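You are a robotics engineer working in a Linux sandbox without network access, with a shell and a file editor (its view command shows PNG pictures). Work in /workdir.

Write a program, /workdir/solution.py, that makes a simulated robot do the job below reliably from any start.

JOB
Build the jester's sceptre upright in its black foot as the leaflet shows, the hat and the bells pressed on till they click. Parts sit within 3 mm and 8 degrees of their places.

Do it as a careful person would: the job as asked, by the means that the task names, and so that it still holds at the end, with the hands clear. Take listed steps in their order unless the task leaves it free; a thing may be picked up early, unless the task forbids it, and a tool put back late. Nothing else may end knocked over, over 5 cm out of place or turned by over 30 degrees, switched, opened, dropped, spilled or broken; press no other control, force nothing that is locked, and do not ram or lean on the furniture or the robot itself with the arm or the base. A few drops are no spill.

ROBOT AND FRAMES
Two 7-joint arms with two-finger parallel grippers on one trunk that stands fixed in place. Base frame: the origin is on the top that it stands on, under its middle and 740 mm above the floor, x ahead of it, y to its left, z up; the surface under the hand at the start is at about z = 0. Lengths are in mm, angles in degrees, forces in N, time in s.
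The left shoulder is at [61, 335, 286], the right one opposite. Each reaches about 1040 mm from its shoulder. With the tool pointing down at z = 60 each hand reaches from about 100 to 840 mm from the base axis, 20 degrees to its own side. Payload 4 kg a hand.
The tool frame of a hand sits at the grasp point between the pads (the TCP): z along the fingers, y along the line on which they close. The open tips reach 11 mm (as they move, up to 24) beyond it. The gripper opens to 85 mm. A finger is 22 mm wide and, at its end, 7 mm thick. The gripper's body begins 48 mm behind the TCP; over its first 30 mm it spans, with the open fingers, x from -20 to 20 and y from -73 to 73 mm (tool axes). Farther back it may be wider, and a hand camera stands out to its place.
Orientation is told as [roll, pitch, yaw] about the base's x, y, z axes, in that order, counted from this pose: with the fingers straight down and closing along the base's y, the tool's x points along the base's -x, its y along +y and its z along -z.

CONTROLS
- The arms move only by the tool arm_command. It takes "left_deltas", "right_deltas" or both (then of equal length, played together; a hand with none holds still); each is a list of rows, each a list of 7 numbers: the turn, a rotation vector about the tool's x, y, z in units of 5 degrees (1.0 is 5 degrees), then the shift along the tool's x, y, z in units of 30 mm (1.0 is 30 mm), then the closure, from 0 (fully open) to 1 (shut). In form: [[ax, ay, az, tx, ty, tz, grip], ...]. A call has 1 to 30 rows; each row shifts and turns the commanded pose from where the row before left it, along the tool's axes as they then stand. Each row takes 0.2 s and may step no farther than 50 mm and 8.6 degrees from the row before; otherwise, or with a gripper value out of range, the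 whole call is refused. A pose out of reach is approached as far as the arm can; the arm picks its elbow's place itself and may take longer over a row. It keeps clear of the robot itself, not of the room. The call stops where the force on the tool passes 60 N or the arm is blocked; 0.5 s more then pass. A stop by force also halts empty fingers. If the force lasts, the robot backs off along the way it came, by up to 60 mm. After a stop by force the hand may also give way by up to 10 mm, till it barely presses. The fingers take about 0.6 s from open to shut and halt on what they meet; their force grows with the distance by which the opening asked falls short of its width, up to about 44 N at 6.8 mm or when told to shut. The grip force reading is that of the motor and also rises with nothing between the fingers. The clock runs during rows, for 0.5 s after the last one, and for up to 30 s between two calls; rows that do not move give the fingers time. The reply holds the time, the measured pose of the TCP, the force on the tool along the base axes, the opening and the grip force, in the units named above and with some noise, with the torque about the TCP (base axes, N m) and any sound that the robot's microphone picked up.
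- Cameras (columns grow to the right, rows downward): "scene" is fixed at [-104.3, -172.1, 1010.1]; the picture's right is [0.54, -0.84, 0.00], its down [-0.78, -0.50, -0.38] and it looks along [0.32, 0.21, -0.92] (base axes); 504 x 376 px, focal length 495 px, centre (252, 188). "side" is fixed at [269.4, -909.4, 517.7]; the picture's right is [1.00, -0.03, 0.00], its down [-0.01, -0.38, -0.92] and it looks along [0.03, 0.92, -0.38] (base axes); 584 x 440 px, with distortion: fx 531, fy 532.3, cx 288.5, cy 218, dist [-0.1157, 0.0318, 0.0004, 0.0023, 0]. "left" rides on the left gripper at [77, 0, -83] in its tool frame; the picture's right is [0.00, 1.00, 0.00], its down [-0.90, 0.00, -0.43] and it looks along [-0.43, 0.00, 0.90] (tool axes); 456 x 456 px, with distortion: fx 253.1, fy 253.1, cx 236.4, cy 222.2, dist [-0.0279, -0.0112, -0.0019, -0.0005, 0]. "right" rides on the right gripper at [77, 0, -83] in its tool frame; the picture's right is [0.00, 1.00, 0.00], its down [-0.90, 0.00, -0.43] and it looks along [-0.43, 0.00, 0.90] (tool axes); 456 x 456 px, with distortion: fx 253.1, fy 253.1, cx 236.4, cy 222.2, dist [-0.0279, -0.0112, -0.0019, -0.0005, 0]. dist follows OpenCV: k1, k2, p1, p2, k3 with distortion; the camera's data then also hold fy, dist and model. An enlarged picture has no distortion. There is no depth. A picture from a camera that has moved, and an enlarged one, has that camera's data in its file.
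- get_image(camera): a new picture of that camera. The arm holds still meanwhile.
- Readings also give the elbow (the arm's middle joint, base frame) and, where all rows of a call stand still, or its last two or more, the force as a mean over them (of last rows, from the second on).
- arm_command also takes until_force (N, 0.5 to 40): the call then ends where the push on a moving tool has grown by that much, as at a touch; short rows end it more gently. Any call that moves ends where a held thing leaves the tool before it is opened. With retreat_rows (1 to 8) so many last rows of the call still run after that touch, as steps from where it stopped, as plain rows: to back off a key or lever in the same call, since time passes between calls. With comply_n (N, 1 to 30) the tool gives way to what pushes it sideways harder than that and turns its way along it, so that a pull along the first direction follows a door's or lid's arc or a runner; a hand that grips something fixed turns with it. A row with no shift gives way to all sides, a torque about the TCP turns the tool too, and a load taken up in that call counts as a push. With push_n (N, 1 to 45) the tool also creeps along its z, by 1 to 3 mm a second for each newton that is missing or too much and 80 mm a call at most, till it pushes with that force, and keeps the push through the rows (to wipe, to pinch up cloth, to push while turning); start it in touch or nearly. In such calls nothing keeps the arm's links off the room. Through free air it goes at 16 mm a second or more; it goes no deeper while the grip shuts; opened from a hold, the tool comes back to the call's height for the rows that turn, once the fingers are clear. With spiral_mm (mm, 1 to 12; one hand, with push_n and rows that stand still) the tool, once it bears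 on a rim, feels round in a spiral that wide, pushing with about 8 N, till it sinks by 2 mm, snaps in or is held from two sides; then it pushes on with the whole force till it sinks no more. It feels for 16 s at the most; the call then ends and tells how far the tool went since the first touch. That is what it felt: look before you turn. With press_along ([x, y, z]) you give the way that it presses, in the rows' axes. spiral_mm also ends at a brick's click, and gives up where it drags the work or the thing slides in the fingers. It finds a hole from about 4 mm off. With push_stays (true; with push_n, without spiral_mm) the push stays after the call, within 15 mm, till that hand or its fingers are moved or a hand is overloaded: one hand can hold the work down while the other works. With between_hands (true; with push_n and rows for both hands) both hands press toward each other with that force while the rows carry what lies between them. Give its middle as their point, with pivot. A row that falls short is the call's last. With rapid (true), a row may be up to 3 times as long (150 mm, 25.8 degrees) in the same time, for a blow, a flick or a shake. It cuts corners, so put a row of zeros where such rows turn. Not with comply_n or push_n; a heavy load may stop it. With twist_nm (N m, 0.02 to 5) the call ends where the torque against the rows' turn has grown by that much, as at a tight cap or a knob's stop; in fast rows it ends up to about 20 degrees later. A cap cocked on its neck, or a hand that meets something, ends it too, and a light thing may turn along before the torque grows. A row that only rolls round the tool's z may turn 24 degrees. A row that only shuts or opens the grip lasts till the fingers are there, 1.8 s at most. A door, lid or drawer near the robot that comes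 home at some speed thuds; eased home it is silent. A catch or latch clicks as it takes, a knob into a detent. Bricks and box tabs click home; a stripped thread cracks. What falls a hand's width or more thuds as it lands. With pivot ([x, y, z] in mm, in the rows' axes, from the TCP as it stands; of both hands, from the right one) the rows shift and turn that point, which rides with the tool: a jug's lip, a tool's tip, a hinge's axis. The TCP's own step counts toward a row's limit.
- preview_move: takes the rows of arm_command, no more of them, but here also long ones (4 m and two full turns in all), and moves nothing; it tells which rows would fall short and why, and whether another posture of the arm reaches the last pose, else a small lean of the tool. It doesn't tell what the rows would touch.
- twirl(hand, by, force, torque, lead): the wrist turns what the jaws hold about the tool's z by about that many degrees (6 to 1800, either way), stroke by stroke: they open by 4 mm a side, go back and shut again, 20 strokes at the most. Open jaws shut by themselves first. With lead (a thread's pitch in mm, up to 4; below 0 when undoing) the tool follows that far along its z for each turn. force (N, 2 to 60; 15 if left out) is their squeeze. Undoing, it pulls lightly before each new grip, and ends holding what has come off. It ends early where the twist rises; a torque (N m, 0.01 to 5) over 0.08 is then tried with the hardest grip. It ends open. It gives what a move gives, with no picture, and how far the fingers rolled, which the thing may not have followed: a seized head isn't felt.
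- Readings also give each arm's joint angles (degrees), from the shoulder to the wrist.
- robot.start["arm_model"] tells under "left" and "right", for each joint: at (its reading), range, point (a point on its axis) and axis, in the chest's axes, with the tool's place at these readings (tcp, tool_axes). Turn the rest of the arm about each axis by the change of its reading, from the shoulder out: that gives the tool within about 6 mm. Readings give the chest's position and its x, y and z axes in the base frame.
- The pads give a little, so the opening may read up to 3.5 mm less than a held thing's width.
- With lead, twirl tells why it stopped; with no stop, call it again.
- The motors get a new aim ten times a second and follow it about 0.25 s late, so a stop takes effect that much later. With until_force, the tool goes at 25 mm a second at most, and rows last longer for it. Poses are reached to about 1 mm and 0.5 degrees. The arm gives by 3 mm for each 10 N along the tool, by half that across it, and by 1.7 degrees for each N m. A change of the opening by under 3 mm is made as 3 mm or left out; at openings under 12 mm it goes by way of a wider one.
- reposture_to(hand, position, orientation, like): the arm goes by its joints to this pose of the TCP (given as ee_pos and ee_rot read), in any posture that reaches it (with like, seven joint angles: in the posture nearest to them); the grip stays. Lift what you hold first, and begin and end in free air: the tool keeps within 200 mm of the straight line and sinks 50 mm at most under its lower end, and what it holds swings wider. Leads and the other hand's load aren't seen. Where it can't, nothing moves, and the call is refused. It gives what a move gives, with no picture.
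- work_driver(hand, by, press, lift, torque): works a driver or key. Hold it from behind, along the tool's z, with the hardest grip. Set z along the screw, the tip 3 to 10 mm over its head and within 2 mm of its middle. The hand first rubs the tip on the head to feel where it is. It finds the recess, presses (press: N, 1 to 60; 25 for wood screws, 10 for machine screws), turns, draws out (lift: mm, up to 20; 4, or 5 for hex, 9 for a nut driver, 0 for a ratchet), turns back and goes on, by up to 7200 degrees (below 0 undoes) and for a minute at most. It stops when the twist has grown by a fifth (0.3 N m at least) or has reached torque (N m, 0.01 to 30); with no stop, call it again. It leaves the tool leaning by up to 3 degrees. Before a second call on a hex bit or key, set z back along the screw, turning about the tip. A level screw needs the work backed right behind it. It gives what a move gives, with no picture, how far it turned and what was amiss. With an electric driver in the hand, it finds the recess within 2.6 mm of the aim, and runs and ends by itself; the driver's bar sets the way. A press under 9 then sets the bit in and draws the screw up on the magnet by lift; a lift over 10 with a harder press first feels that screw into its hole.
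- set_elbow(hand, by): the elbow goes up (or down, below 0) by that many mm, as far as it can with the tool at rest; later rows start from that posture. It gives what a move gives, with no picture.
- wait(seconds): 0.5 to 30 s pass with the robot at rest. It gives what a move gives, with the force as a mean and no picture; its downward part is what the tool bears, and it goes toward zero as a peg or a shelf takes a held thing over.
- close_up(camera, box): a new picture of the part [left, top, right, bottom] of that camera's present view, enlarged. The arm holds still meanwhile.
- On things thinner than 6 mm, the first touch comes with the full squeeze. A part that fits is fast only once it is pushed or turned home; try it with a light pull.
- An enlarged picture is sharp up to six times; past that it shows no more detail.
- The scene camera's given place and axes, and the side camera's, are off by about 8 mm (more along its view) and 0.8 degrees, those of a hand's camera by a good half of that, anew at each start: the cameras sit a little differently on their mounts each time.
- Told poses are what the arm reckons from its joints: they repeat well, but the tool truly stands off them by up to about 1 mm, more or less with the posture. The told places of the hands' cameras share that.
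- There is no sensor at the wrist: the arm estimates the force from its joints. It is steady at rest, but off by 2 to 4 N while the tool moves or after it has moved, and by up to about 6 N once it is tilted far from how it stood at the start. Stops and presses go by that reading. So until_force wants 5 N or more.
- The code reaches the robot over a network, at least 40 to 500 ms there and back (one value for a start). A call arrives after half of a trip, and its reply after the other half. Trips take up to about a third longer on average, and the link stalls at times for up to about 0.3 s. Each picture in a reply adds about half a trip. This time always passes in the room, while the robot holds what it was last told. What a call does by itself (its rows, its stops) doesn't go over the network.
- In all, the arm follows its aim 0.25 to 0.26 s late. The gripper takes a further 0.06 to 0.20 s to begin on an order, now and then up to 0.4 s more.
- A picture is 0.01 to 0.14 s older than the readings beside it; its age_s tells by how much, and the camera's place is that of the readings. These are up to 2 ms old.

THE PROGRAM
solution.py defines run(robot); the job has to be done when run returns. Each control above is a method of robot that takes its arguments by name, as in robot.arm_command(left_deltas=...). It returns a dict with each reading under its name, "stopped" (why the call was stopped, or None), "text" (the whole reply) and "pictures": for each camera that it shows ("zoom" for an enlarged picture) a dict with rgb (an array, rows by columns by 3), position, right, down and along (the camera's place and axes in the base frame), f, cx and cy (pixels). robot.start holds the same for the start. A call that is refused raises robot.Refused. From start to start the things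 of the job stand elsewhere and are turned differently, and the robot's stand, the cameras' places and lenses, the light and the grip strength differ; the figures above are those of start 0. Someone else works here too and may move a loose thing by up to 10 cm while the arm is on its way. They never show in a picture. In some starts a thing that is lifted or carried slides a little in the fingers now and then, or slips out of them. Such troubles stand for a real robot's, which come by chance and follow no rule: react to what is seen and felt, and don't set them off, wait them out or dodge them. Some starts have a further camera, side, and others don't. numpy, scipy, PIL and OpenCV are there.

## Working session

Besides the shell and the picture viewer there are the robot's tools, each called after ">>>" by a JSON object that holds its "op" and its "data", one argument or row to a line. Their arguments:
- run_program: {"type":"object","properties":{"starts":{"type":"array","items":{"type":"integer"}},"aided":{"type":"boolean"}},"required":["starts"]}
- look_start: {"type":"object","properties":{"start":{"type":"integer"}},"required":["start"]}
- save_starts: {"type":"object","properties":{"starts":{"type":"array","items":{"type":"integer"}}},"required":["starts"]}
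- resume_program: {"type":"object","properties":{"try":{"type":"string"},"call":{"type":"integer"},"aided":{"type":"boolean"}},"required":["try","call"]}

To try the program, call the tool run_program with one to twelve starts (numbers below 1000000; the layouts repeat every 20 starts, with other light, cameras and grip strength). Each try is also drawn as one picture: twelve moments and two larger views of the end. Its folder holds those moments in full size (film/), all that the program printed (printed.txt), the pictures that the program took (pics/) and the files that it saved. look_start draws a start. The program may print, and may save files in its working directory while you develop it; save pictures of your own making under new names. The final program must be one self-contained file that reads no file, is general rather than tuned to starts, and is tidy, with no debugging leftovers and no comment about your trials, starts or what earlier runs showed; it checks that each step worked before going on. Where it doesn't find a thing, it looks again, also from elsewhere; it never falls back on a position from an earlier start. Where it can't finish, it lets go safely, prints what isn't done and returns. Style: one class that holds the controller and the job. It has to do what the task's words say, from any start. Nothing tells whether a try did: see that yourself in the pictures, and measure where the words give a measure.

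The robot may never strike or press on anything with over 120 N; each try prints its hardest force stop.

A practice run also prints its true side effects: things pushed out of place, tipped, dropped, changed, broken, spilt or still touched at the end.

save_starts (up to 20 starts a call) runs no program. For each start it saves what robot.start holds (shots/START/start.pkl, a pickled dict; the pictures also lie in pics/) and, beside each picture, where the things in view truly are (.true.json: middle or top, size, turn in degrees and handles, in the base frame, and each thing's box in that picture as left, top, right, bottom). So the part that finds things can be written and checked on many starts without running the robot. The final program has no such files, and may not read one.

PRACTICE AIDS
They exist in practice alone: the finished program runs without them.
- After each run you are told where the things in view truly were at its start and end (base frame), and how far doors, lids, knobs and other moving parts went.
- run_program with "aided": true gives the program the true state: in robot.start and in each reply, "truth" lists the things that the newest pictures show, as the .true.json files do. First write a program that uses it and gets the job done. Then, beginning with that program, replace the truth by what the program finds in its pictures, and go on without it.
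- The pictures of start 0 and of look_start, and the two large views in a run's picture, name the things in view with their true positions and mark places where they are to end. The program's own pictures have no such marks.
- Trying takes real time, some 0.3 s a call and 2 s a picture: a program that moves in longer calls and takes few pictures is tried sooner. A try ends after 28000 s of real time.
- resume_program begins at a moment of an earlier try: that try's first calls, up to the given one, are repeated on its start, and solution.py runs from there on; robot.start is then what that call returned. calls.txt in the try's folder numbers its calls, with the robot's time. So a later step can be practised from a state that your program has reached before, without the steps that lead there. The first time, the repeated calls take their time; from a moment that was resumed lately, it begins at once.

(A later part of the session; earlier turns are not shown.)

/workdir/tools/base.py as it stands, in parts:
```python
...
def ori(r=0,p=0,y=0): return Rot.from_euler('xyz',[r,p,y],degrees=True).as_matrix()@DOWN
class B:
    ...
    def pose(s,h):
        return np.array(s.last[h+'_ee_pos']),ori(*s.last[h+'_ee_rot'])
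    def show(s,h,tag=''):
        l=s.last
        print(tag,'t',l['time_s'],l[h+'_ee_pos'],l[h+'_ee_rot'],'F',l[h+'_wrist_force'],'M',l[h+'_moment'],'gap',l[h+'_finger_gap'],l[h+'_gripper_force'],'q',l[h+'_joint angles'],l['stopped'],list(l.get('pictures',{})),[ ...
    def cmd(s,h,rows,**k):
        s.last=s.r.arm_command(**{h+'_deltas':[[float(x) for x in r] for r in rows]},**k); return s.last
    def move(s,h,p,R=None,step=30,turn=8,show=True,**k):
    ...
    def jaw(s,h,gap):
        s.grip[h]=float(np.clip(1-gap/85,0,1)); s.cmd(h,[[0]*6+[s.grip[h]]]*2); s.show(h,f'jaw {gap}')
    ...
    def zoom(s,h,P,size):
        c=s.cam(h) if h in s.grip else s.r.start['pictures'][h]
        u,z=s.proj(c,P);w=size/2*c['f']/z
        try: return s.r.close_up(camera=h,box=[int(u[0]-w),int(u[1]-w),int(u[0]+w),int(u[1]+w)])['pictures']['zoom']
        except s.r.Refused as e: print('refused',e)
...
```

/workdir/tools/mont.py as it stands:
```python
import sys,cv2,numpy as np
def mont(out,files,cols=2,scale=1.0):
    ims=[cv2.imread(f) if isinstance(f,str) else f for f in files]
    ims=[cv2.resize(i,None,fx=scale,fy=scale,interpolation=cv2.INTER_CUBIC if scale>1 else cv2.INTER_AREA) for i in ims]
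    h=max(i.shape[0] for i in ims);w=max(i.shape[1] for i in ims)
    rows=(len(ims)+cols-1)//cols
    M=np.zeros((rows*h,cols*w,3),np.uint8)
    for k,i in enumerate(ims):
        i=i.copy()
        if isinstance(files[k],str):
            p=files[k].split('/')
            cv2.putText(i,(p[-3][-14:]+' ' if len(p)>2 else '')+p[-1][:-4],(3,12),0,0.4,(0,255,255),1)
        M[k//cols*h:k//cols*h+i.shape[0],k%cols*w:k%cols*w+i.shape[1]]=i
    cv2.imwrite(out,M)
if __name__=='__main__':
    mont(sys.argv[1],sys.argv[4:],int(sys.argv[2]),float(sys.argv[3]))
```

>>> {"op": "run_program", "data": {
  "starts": [0],
  "aided": true
}}

```text
start 0: the program ran to its end; ended at 28 s after 38 calls; force stops 0; side effects: none; picture: runs/004_start0/film.png
truly, at the start (base frame, mm): striped stick middle [318.0, -235.0, 117.0], turned -90.0 degrees; green bead middle [196.0, 65.0, 19.0], turned 165.0 degrees; yellow bead middle [160.0, 186.0, 19.0], turned -79.0 degrees; red bead middle [194.0, 142.0, 19.0], turned 164.0 degrees; large lilac ruff middle [308.0, 90.0, 23.0], turned -90.0 degrees; small pink ruff middle [298.0, 180.0, 23.0], turned -90.0 degrees; jester head middle [292.0, 8.0, 30.0], turned 12.0 degrees; jester hat middle [329.0, -134.0, 23.0], turned -26.0 degrees; gold bell middle [241.0, -200.0, 19.0], turned 63.0 degrees; gold bell middle [278.0, -46.0, 19.0], turned 77.0 degrees; gold bell middle [170.0, -134.0, 19.0], turned 135.0 degrees; teal painting t-shirt middle [470.0, -514.0, 36.0], its own corners (two of the hem, then the upper outer ends) [[549.0, -510.0, 5.0], [477.0, -518.0, 5.0], [421.0, -416.0, 5.0], [525.0, -591.0, 5.0]], the middle of its top edge [386.0, -491.0, 9.0], 20% lying open; shirt basket middle [473.0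, -505.0, 45.0], turned 90.0 degrees; sceptre leaflet middle [510.0, -103.0, 133.0], turned -92.0 degrees; sceptre work board middle [243.0, -20.0, 18.0], turned -90.0 degrees; iron foot middle [198.0, -20.0, 26.0], turned -90.0 degrees
truly, at the end (base frame, mm): striped stick middle [318.0, -235.0, 117.0], turned -90.0 degrees; green bead middle [196.0, 65.0, 19.0], turned 165.0 degrees; yellow bead middle [160.0, 186.0, 19.0], turned -79.0 degrees; red bead middle [194.0, 142.0, 19.0], turned 164.0 degrees; large lilac ruff middle [308.0, 90.0, 23.0], turned -90.0 degrees; small pink ruff middle [298.0, 180.0, 23.0], turned -90.0 degrees; jester head middle [292.0, 8.0, 30.0], turned 12.0 degrees; jester hat middle [329.0, -134.0, 23.0], turned -26.0 degrees; gold bell middle [241.0, -200.0, 19.0], turned 63.0 degrees; gold bell middle [278.0, -46.0, 19.0], turned 77.0 degrees; gold bell middle [170.0, -134.0, 19.0], turned 135.0 degrees; sceptre work board middle [243.0, -20.0, 18.0], turned -90.0 degrees; iron foot middle [198.0, -20.0, 26.0], turned -90.0 degrees; sceptre leaflet middle [510.0, -103.0, 133.0], turned -92.0 degrees
0.0, -103.0, 133.0], 'size': [420.0, 193.0, 265.0], 'yaw': -92.0, 'tilt': 0, 'foot_top_z': [0.0, 265.0]}], 'pictures': {}}
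{'stopped': None, 'text': 'right hand would fall short: row 1 (row 1: joint 6, 7 at its end (1 is at the shoulder); short by 598.0 mm and 0.0 degrees; no clear posture reaches the last pose from here)', 'right hand would fall short': 'row 1 (row 1: joint 6, 7 at its end (1 is at the shoulder); short by 598.0 mm and 0.0 degrees; no clear posture reaches the last pose from here)', 'truth': [{'name': 'striped stick', 'centre': [318.0, -235.0, 117.0], 'size': [22.0, 22.0, 204.0], 'yaw': -90.0, 'tilt': 0, 'foot_top_z': [15.0, 219.0]}, {'name': 'green bead', 'centre': [196.0, 65.0, 19.0], 'size': [26.0, 26.0, 16.0], 'yaw': 165.0, 'tilt': 0, 'foot_top_z': [11.0, 27.0]}, {'name': 'yellow bead', 'centre': [160.0, 186.0, 19.0], 'size': [26.0, 26.0, 16.0], 'yaw': -79.0, 'tilt': 0, 'foot_top_z': [11.0, 27.0]}, {'name': 'red bead', 'centre': [194.0, 142.0, 19.0], 'size': [26.0, 26.0, 16.0], 'yaw': 164.0, 'tilt': 0, 'foot_top_z': [11.0, 27.0]}, {'name': 'large lilac ruff', 'centre': [308.0, 90.0, 23.0], 'size': [58.0, 58.0, 7.0], 'yaw': -90.0, 'tilt': 0, 'foot_top_z': [19.0, 26.0]}, {'name': 'small pink ruff', 'centre': [298.0, 180.0, 23.0], 'size': [46.0, 46.0, 7.0], 'yaw': -90.0, 'tilt': 0, 'foot_top_z': [19.0, 26.0]}, {'name': 'jester head', 'centre': [292.0, 8.0, 30.0], 'size': [44.0, 44.0, 38.0], 'yaw': 12.0, 'tilt': 0, 'foot_top_z': [11.0, 49.0]}, {'name': 'jester hat', 'centre': [329.0, -134.0, 23.0], 'size': [90.0, 36.0, 50.0], 'yaw': -26.0, 'tilt': 113, 'foot_top_z': [-3.0, 50.0]}, {'name': 'gold bell', 'centre': [241.0, -200.0, 19.0], 'size': [17.0, 17.0, 15.0], 'yaw': 63.0, 'tilt': 0, 'foot_top_z': [11.0, 26.0]}, {'name': 'gold bell', 'centre': [278.0, -46.0, 19.0], 'size': [17.0, 17.0, 15.0], 'yaw': 77.0, 'tilt': 0, 'foot_top_z': [11.0, 26.0]}, {'name': 'gold bell', 'centre':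 [170.0, -134.0, 19.0], 'size': [17.0, 17.0, 15.0], 'yaw': 135.0, 'tilt': 0, 'foot_top_z': [11.0, 26.0]}, {'name': 'sceptre work board', 'centre': [243.0, -20.0, 18.0], 'size': [580.0, 240.0, 35.0], 'yaw': -90.0, 'tilt': 0, 'foot_top_z': [0.0, 35.0]}, {'name': 'iron foot', 'centre': [198.0, -20.0, 26.0], 'size': [104.0, 104.0, 30.0], 'yaw': -90.0, 'tilt': 0, 'foot_top_z': [11.0, 41.0]}, {'name': 'sceptre leaflet', 'centre': [510.0, -103.0, 133.0], 'size': [420.0, 193.0, 265.0], 'yaw': -92.0, 'tilt': 0, 'foot_top_z': [0.0, 265.0]}], 'pictures': {}}
24.564783334732056
```

```bash
cd /workdir; cut -c1-420 runs/004_start0/printed.txt; ls runs/004_start0/pics/*.png | xargs -n1 basename | tr '\n' ' '; P=runs/004_start0/pics; python3 tools/mont.py tmp/a.png 4 1 $(ls $P/*.png | grep -v 000_ | head -12); python3 tools/mont.py tmp/b.png 3 1 $(ls $P/*.png | grep -v 000_ | tail -6)
```

```text
move [380.  60. 330.] t 1.6 [379.5, 59.2, 330.3] [0.0, -0.1, 0.0] F [1.1, -1.8, 1.2] M [0.48, 0.24, -0.04] gap 85.3 0.1 q [16.6, 17.9, -32.8, 83.8, 9.8, 81.1, 130.3] None [] ["left joints allow a turn about the tool's z of: [90.0, -320.0]"]
1.1185076236724854
time_s: 1.6
left_ee_pos: [379.5, 59.2, 330.3]
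left_ee_rot: [0.0, -0.1, 0.0]
left_wrist_force: [1.1, -1.8, 1.2]
left_moment: [0.48, 0.24, -0.04]
left_finger_gap: 85.3
left_gripper_force: 0.1
left_joint angles: [16.6, 17.9, -32.8, 83.8, 9.8, 81.1, 130.3]
left_elbow: [182.9, 300.0, 687.0]
right_ee_pos: [502.3, -400.3, 299.4]
right_ee_rot: [0.0, -0.1, 0.1]
right_wrist_force: [-0.1, 0.2, -0.1]
right_moment: [-0.02, -0.01, 0.01]
right_finger_gap: 85.3
right_gripper_force: 0.1
right_joint angles: [31.6, 28.8, 65.5, 85.3, -26.3, 82.5, -145.4]
right_elbow: [242.1, -229.0, 652.0]
left joints allow a turn about the tool's z of: [90.0, -320.0]
chest position: [0.1, -0.0, 285.7]
chest axes: [[1.0, 0.0, 0.0], [0.0, 1.0, 0.0], [0.0, 0.0, 1.0]]
move [380.  60. 330.] t 2.4 [380.5, 60.6, 330.0] [0.0, 0.0, 0.1] F [2.0, -1.4, 1.8] M [0.25, 0.37, 0.02] gap 85.3 0.0 q [16.3, 17.9, -32.8, 83.9, 9.7, 81.0, 130.6] None [] ["left joints allow a turn about the tool's z of: [90.0, -320.0]"]
move [380.3  60.  330. ] t 3.2 [380.5, 60.5, 329.8] [0.0, 0.0, 0.0] F [2.2, -1.6, 1.8] M [0.29, 0.4, 0.02] gap 85.3 0.0 q [16.3, 18.0, -32.8, 83.9, 9.7, 81.0, 130.6] None [] ["left joints allow a turn about the tool's z of: [90.0, -320.0]"]
move [380.3  60.  330. ] t 4.0 [379.7, 59.8, 329.6] [0.0, 0.0, 0.0] F [2.2, -1.8, 1.4] M [0.36, 0.41, -0.12] gap 85.3 0.1 q [16.4, 17.9, -32.8, 83.9, 9.7, 81.0, 130.5] None [] ["left joints allow a turn about the tool's z of: [90.0, -320.0]"]
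move [300. 250. 330.] t 6.0 [299.7, 249.9, 330.4] [-0.2, -0.1, 0.1] F [0.6, -1.8, -0.1] M [0.4, 0.02, -0.03] gap 85.3 0.1 q [-6.1, -7.7, -20.3, 108.7, -2.9, 78.4, 166.5] None [] ["left joints allow a turn about the tool's z of: [10.0, -360.0]"]
move [ 400. -300.  350.] t 7.8 [399.7, -300.4, 349.3] [-0.1, -0.3, 0.0] F [1.9, -1.6, -0.7] M [0.28, 0.27, 0.11] gap 85.3 0.0 q [75.9, 9.6, 83.6, 96.3, -9.6, 82.5, -171.1] None [] ["right joints allow a turn about the tool's z of: [50.0, -350.0]"]
move [ 340.4 -230.   246.2] t 9.6 [340.0, -230.5, 246.6] [-0.1, -9.5, -0.1] F [0.0, -1.6, 0.3] M [0.3, 0.16, 0.05] gap 85.3 0.0 q [107.9, 29.3, 117.5, 124.2, -30.9, 63.6, -156.9] None [] ["right joints allow a turn about the tool's z of: [60.0, -360.0]"]
taken dict_keys(['stopped', 'text', 'taken', 'truth', 'pictures'])
refused 487 is not a number from 0 to 456
8.816638708114624
move [ 300. -100.  300.] t 12.4 [299.9, -99.3, 301.1] [0.0, 0.0, 0.4] F [0.7, -0.4, 1.2] M [0.02, 0.13, 0.05] gap 85.3 0.0 q [104.6, 46.5, 116.4, 104.6, -41.0, 97.9, -165.3] None [] ["right joints allow a turn about the tool's z of: [20.0, -360.0]"]
move [ 362.8 -134.   134.9] t 14.5 [362.0, -134.6, 134.3] [0.1, 26.0, -0.1] F [1.2, 0.1, 0.4] M [0.0, 0.18, 0.11] gap 85.3 0.0 q [65.0, 59.8, 79.0, 98.2, -49.4, 99.8, -153.9] None [] ["right joints allow a turn about the tool's z of: [30.0, -360.0]"]
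move [333.8 130.  174.9] t 16.6 [344.2, 31.5, 160.2] [-0.1, 25.2, -0.1] F [1.2, -1.5, 0.2] M [0.2, 0.23, -0.04] gap 85.3 0.2 q [76.6, 68.7, 88.9, 80.4, -66.8, 117.6, -175.6] None [] ['right hand out of reach, approached as far as the arm can: row 6 (row 6: joint 6, 7 at its end (1 is at the shoulder); short by 11.0 mm and 0.0 degrees)', "right joints allow a turn about the tool's z of: [0.0, -360.0]"]
jaw 60 t 18.1 [344.7, 30.9, 159.4] [0.1, 25.3, -0.1] F [0.8, -0.2, 0.0] M [0.0, 0.21, 0.02] gap 60.1 0.1 q [76.5, 68.7, 88.7, 80.5, -66.9, 117.5, -175.4] None [] ["right joints allow a turn about the tool's z of: [0.0, -360.0]"]
jaw 40 t 19.7 [344.7, 30.9, 159.4] [0.1, 25.3, -0.1] F [0.7, -0.3, 0.0] M [0.02, 0.19, 0.02] gap 40.3 0.0 q [76.5, 68.7, 88.7, 80.5, -66.9, 117.5, -175.4] None [] ["right joints allow a turn about the tool's z of: [0.0, -360.0]"]
jaw 26 t 21.2 [344.7, 30.9, 159.4] [0.1, 25.3, -0.1] F [0.7, -0.6, 0.0] M [0.05, 0.19, 0.0] gap 26.5 0.1 q [76.5, 68.7, 88.7, 80.5, -66.9, 117.5, -175.4] None [] ["right joints allow a turn about the tool's z of: [0.0, -360.0]"]
jaw 17 t 22.6 [344.7, 30.9, 159.4] [0.1, 25.3, -0.1] F [0.7, -0.4, -0.1] M [0.03, 0.21, 0.01] gap 17.2 0.2 q [76.5, 68.7, 88.7, 80.5, -66.9, 117.5, -175.4] None [] ["right joints allow a turn about the tool's z of: [0.0, -360.0]"]
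jaw 10 t 23.9 [344.7, 30.9, 159.4] [0.1, 25.3, -0.1] F [0.7, -0.6, -0.2] M [0.05, 0.21, 0.01] gap 10.5 0.2 q [76.5, 68.7, 88.7, 80.5, -66.9, 117.5, -175.4] None [] ["right joints allow a turn about the tool's z of: [0.0, -360.0]"]
jaw 0 t 25.5 [344.5, 31.1, 160.3] [0.1, 25.3, -0.1] F [0.6, -0.3, 0.1] M [-0.02, 0.11, -0.05] gap 0.0 32.8 q [76.5, 68.6, 88.7, 80.5, -66.8, 117.6, -175.5] None [] ["right joints allow a turn about the tool's z of: [0.0, -360.0]"]
jaw 85 t 27.3 [344.5, 31.1, 160.2] [0.1, 25.4, -0.1] F [0.6, -0.2, 0.0] M [-0.03, 0.13, -0.04] gap 84.8 0.0 q [76.5, 68.6, 88.7, 80.5, -66.8, 117.6, -175.5] None [] ["right joints allow a turn about the tool's z of: [0.0, -360.0]"]
{'stopped': None, 'text': 'right hand would fall short: row 1 (row 1: joint 6, 7 at its end (1 is at the shoulder); short by 1.0 mm and 150.0 degrees; another posture of the arm reaches the last pose)', 'right hand would fall short': 'row 1 (row 1: joint 6, 7 at its end (1 is at the shoulder); short by 1.0 mm and 150.0 degrees; another posture of the arm reaches the last pose)', 'truth': [{'name': 'striped stick', 'c
{'stopped': None, 'text': 'every row is in reach', 'every row is in reach': '', 'truth': [{'name': 'striped stick', 'centre': [318.0, -235.0, 117.0], 'size': [22.0, 22.0, 204.0], 'yaw': -90.0, 'tilt': 0, 'foot_top_z': [15.0, 219.0]}, {'name': 'green bead', 'centre': [196.0, 65.0, 19.0], 'size': [26.0, 26.0, 16.0], 'yaw': 165.0, 'tilt': 0, 'foot_top_z': [11.0, 27.0]}, {'name': 'yellow bead', 'centre': [160.0, 186.0, 1
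{'stopped': None, 'text': 'right hand would fall short: row 1 (row 1: joint 6, 7 at its end (1 is at the shoulder); short by 598.0 mm and 0.0 degrees; no clear posture reaches the last pose from here)', 'right hand would fall short': 'row 1 (row 1: joint 6, 7 at its end (1 is at the shoulder); short by 598.0 mm and 0.0 degrees; no clear posture reaches the last pose from here)', 'truth': [{'name': 'striped stick', 'c
24.564783334732056
000_left.png 000_right.png 000_scene.png 000_side.png 009_right.png 010_zoom.png 011_zoom.png 012_zoom.png 013_zoom.png 014_zoom.png 018_right.png 019_zoom.png 021_right.png 022_zoom.png 025_right.png 027_right.png 029_right.png 031_right.png 034_right.png 036_right.png 038_right.png 
```

View /workdir/tmp/a.png

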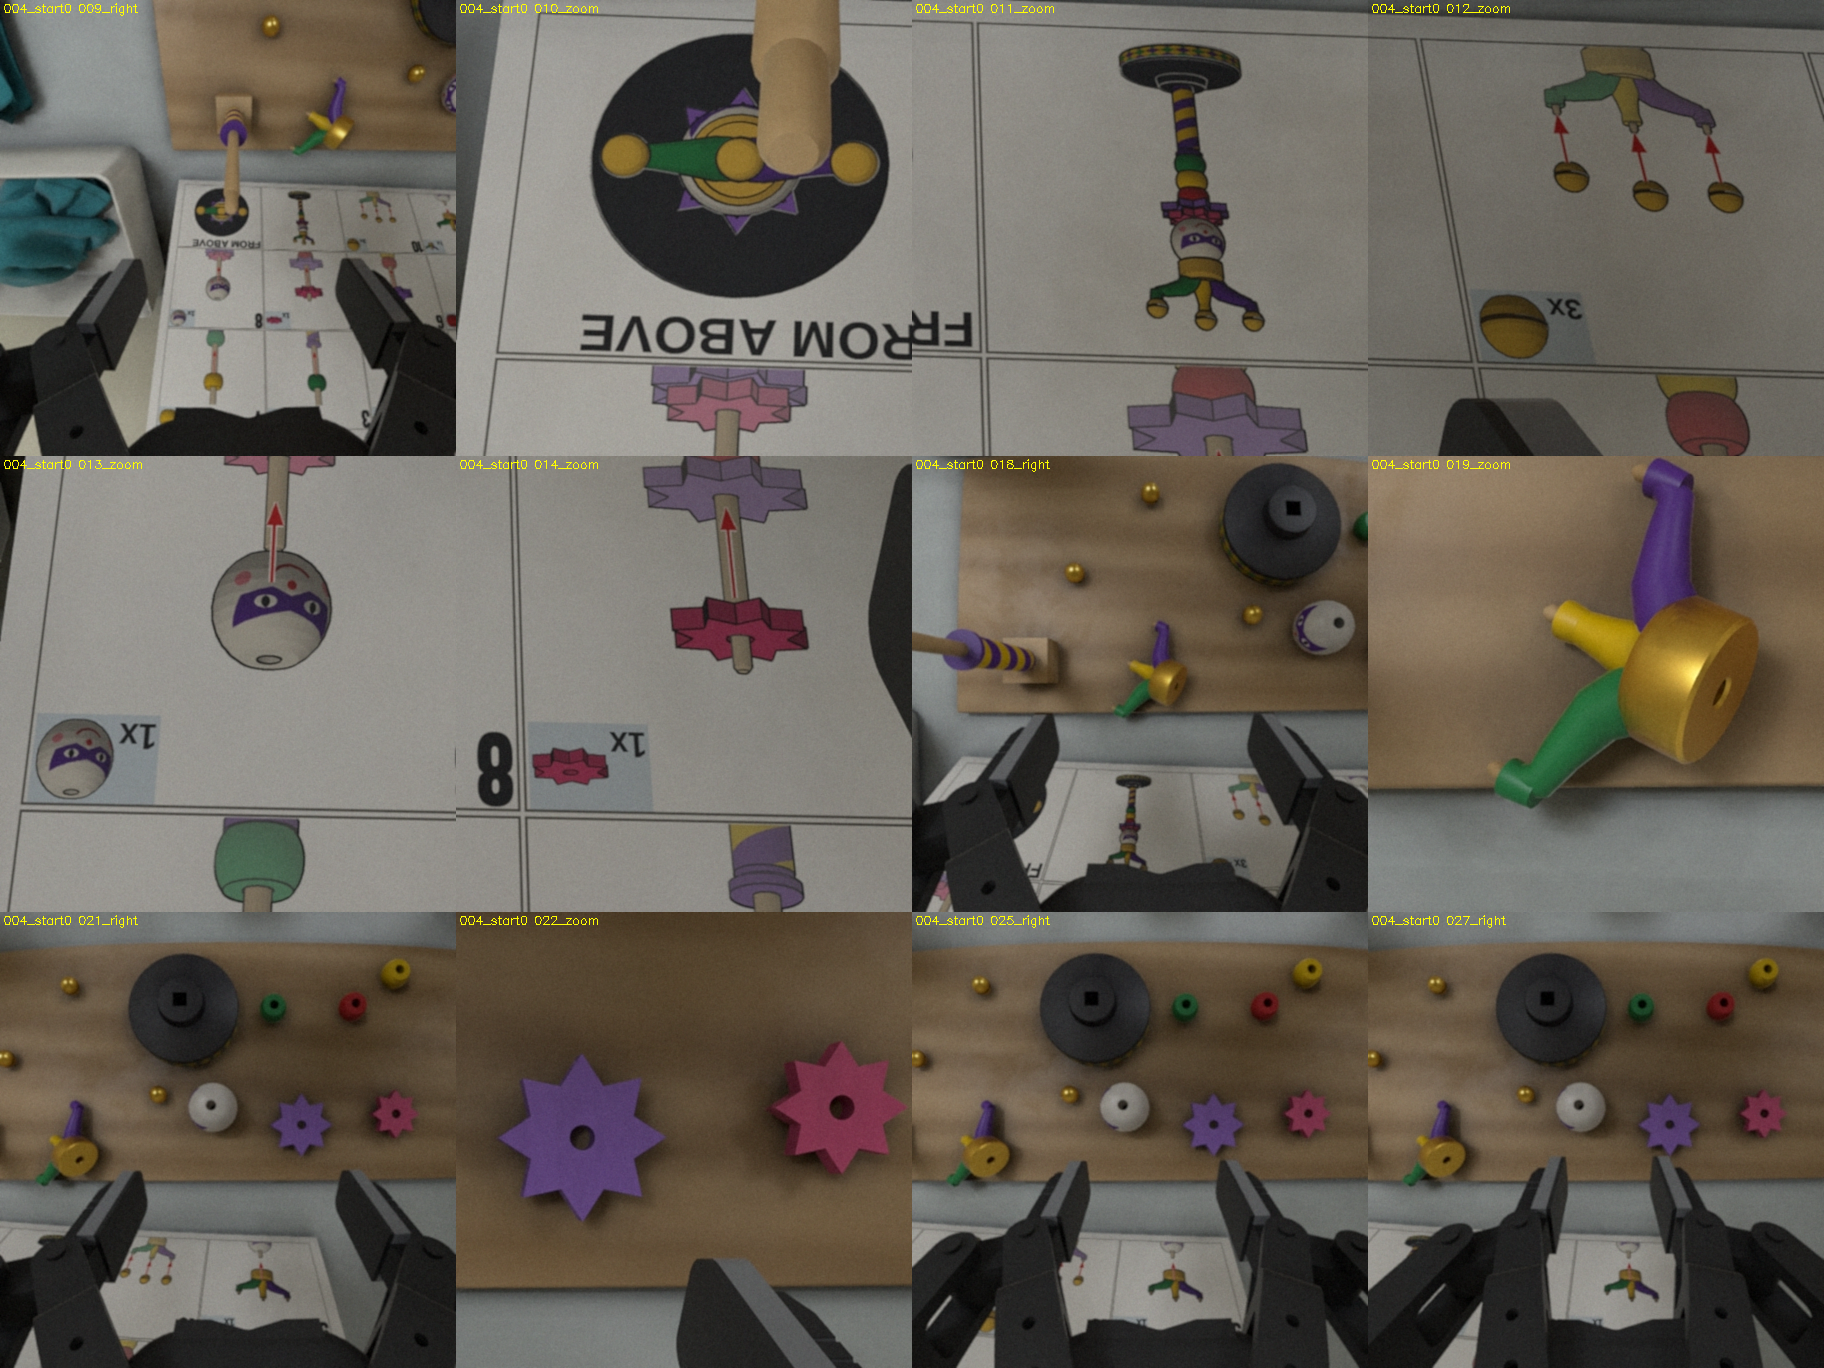

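View /workdir/tmp/b.png

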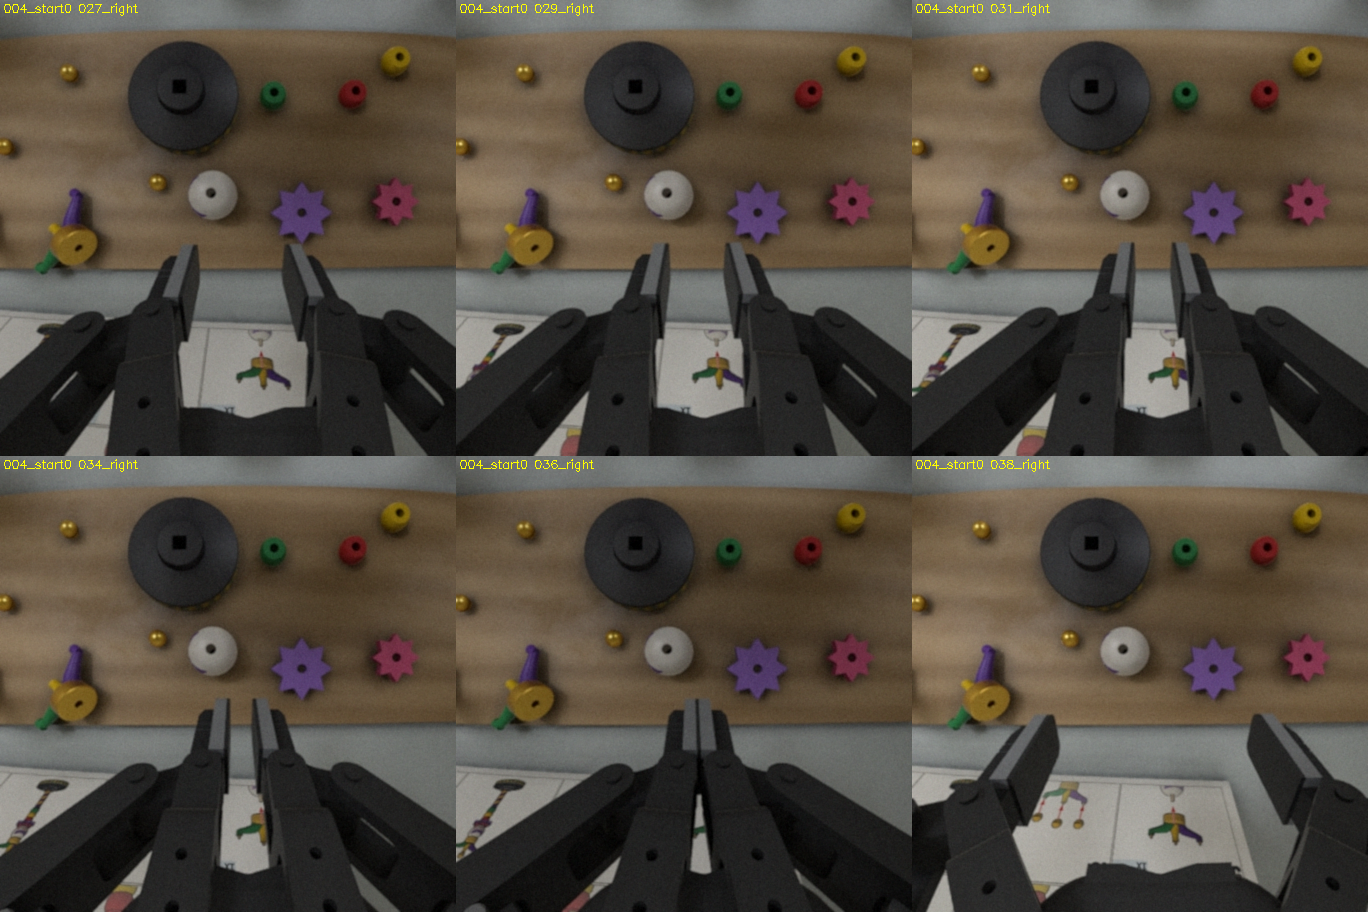

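```bash
cd /workdir; cat >> tools/base.py <<'E'
    def truth(s,*names):
        r=s.r.get_image(camera='scene')
        for t in r['truth']:
            if any(n in t['name'] for n in names): print('  T',t['name'],t['centre'],t['yaw'],t['tilt'],t['foot_top_z'])
    def rel(s,h,d,**k): s.move(h,s.pose(h)[0]+d,**k)
    def still(s,h,n=2,**k):
        s.cmd(h,[[0]*6+[s.grip[h]]]*n,**k); s.show(h,f'still {k}')
    def elbow(s,h):
        s.last=s.r.set_elbow(hand=h,by=200); s.show(h,'elbow')
E
sed -i "s/if not x.startswith(('left_','right_','chest','time_s'))/if not x.startswith(('left_','right_','chest','time_s')) and 'joints allow' not in x/; s/,list(l.get('pictures',{}))//" tools/base.py
cat tools/base.py - > solution.py <<'E'
def run(robot):
    b=B(robot)
    T={t['name']:np.array(t['centre']) for t in robot.start['truth']}
    F=T['iron foot'];S=T['striped stick']
    h='left'
    b.move(h,[330,330,330],ori(0,0,60));b.elbow(h)
    h='right'
    b.move(h,[300,-100,330],ori(0,0,-90));b.elbow(h)
    b.move(h,[250,-50,330],ori(0,0,-90))
    for i in range(3): b.still(h)
    for d in [.2]*4+[-.2]*5:
        b.cmd(h,[[0,0,0,d/30,0,0,0]]);b.show(h,f'dx {d}')
    b.move(h,[275,120,150]);b.elbow(h)
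    b.jaw(h,0)
    b.move(h,[275,120,42])
    for g in (0,26,44,58):
        b.jaw(h,g)
        b.rel(h,[0,0,-14],step=1,until_force=5)
        b.still(h)
        b.rel(h,[0,0,5])
    b.move(h,[275,120,300])
    b.jaw(h,40)
    b.move(h,[S[0],S[1],300]);b.elbow(h)
    b.zoom(h,[S[0],S[1],200],70)
    b.move(h,[S[0],S[1],185])
    b.zoom(h,[S[0],S[1],190],70)
    b.jaw(h,0)
    b.zoom(h,[S[0],S[1],190],70)
    b.rel(h,[0,0,30],step=4)
    b.rel(h,[0,0,40])
    robot.get_image(camera=h)
    b.zoom(h,[S[0],S[1],120],70)
    b.zoom('side',[S[0],S[1],110],150)
    b.truth('stick')
    b.move(h,[F[0],F[1],255]);b.elbow(h)
    b.move(h,[F[0],F[1],185+30])
    b.zoom(h,[F[0],F[1],55],60)
    b.zoom('side',[F[0],F[1],55],100)
    b.truth('stick')
    b.rel(h,[0,0,-35],step=2,until_force=6)
    b.still(h)
    b.zoom(h,[F[0],F[1],55],60)
    b.truth('stick','foot')
E
```

```text
(no output)
```

>>> {"op": "run_program", "data": {
  "starts": [6],
  "aided": true
}}

```text
start 6: the program ran to its end; ended at 71 s after 62 calls; force stops 0; side effects: js stick is still touched; picture: runs/005_start6/film.png
truly, at the start (base frame, mm): striped stick middle [368.0, -185.0, 117.0], turned -90.0 degrees; green bead middle [203.0, 123.0, 19.0], turned 22.0 degrees; yellow bead middle [224.0, 176.0, 19.0], turned -176.0 degrees; red bead middle [265.0, -58.0, 19.0], turned 166.0 degrees; large lilac ruff middle [358.0, 140.0, 23.0], turned -90.0 degrees; small pink ruff middle [348.0, 230.0, 23.0], turned -90.0 degrees; jester head middle [348.0, 3.0, 30.0], turned 88.0 degrees; jester hat middle [338.0, -85.0, 36.0], turned -90.0 degrees; gold bell middle [219.0, -109.0, 19.0], turned 38.0 degrees; gold bell middle [293.0, -139.0, 19.0], turned 178.0 degrees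; gold bell middle [209.0, -149.0, 19.0], turned 95.0 degrees; sceptre leaflet middle [549.0, -6.0, 133.0], turned -87.0 degrees; sceptre work board middle [293.0, 30.0, 18.0], turned -90.0 degrees; iron foot middle [248.0, 30.0, 26.0], turned -90.0 degrees; teal painting t-shirt middle [520.0, -464.0, 36.0], its own corners (two of the hem, then the upper outer ends) [[599.0, -460.0, 5.0], [527.0, -468.0, 5.0], [471.0, -366.0, 5.0], [575.0, -541.0, 5.0]], the middle of its top edge [436.0, -441.0, 9.0], 20% lying open; shirt basket middle [523.0, -455.0, 45.0], turned 90.0 degrees
truly, at the end (base frame, mm): striped stick middle [248.0, 30.0, 123.0], turned -90.0 degrees; green bead middle [203.0, 123.0, 19.0], turned 22.0 degrees; yellow bead middle [224.0, 176.0, 19.0], turned -176.0 degrees; red bead middle [265.0, -58.0, 19.0], turned 166.0 degrees; large lilac ruff middle [358.0, 140.0, 23.0], turned -90.0 degrees; small pink ruff middle [348.0, 230.0, 23.0], turned -90.0 degrees; jester head middle [348.0, 3.0, 30.0], turned 88.0 degrees; jester hat middle [338.0, -85.0, 36.0], turned -90.0 degrees; gold bell middle [219.0, -109.0, 19.0], turned 38.0 degrees; gold bell middle [293.0, -139.0, 19.0], turned 178.0 degrees; gold bell middle [209.0, -149.0, 19.0], turned 95.0 degrees; iron foot middle [248.0, 30.0, 26.0], turned -90.0 degrees; sceptre work board middle [293.0, 30.0, 18.0], turned -90.0 degrees; sceptre leaflet middle [549.0, -6.0, 133.0], turned -87.0 degrees
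, -0.11] gap 40.0 0.0 q [18.0, 5.8, -7.6, 101.8, 0.7, 72.4, 63.9] None []
elbow t 54.9 [368.2, -185.1, 299.6] [0.0, 0.0, -90.3] F [0.0, 1.9, -1.6] M [-0.34, 0.01, -0.11] gap 40.0 0.0 q [18.1, 5.9, -7.6, 101.8, 0.8, 72.4, 63.8] None ['right hand out of reach, approached as far as the arm can: row 1']
move [ 368. -185.  185.] t 56.4 [368.9, -184.6, 184.3] [-0.1, 0.0, -90.3] F [-1.0, 2.2, 1.0] M [-0.25, -0.16, -0.09] gap 40.0 0.0 q [18.4, 14.0, -8.0, 115.8, 2.5, 50.4, 61.9] None []
jaw 0 t 58.0 [368.4, -184.9, 185.0] [0.0, 0.0, -90.3] F [-0.2, 2.4, 0.8] M [-0.26, -0.06, -0.07] gap 8.1 23.6 q [18.4, 13.9, -8.0, 115.8, 2.5, 50.5, 62.0] None []
move [ 368.4 -184.9  215. ] t 60.3 [368.7, -184.5, 215.9] [0.0, 0.0, -90.3] F [0.2, 1.4, -1.9] M [-0.13, 0.14, -0.09] gap 8.1 24.3 q [18.0, 11.2, -8.3, 112.5, 1.9, 56.5, 62.5] None []
move [ 368.7 -184.5  255.9] t 61.3 [368.2, -184.9, 255.7] [0.0, 0.0, -90.3] F [-0.8, 0.4, -1.9] M [-0.1, -0.17, -0.1] gap 8.1 23.5 q [17.6, 8.2, -8.4, 107.7, 1.3, 64.1, 63.2] None []
  T striped stick [368.0, -185.0, 187.0] -90.0 0 [85.0, 289.0]
move [248.  30. 255.] t 64.3 [246.7, 29.9, 254.5] [-0.2, 0.0, -90.3] F [-0.3, 0.4, 0.4] M [-0.11, -0.02, -0.05] gap 8.1 23.8 q [49.0, 17.3, -17.5, 96.9, 5.4, 66.7, 21.9] None []
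elbow t 65.1 [247.1, 29.5, 254.6] [-0.1, 0.0, -90.3] F [-0.5, 0.4, 0.6] M [-0.1, -0.05, -0.06] gap 8.1 23.7 q [48.9, 17.3, -17.5, 96.9, 5.4, 66.7, 21.9] None ['right hand out of reach, approached as far as the arm can: row 1']
move [248.  30. 215.] t 66.1 [248.6, 30.1, 214.7] [-0.1, 0.0, -90.3] F [1.6, 1.1, 0.9] M [-0.26, 0.25, -0.04] gap 8.1 23.8 q [49.2, 20.1, -17.2, 101.2, 6.6, 59.8, 20.9] None []
  T striped stick [248.0, 30.0, 147.0] -90.0 0 [45.0, 249.0]
move [248.6  30.1 179.7] t 70.2 [249.0, 30.7, 191.0] [-0.1, 0.0, -90.3] F [1.1, 1.7, 0.8] M [-0.26, 0.24, 0.08] gap 8.1 23.9 q [49.5, 21.9, -17.0, 103.5, 7.5, 55.8, 20.1] stopped in row 16 (right hand): the force on the tool changed by as much as was asked; the commanded pose now lies on the row's line, as far along as the tool got ["stopped in row 16 (right hand): the force on the tool changed by as much as was asked; the commanded pose now lies on the row's line, as far along as the tool got"]
still {} t 71.1 [249.0, 30.8, 191.0] [-0.1, 0.0, -90.3] F [1.1, 1.7, 1.1] M [-0.28, 0.24, 0.08] gap 8.1 24.1 q [49.5, 22.0, -17.0, 103.4, 7.5, 55.8, 20.1] None []
  T striped stick [248.0, 30.0, 123.0] -90.0 0 [21.0, 225.0]
  T iron foot [248.0, 30.0, 26.0] -90.0 0 [11.0, 41.0]
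```

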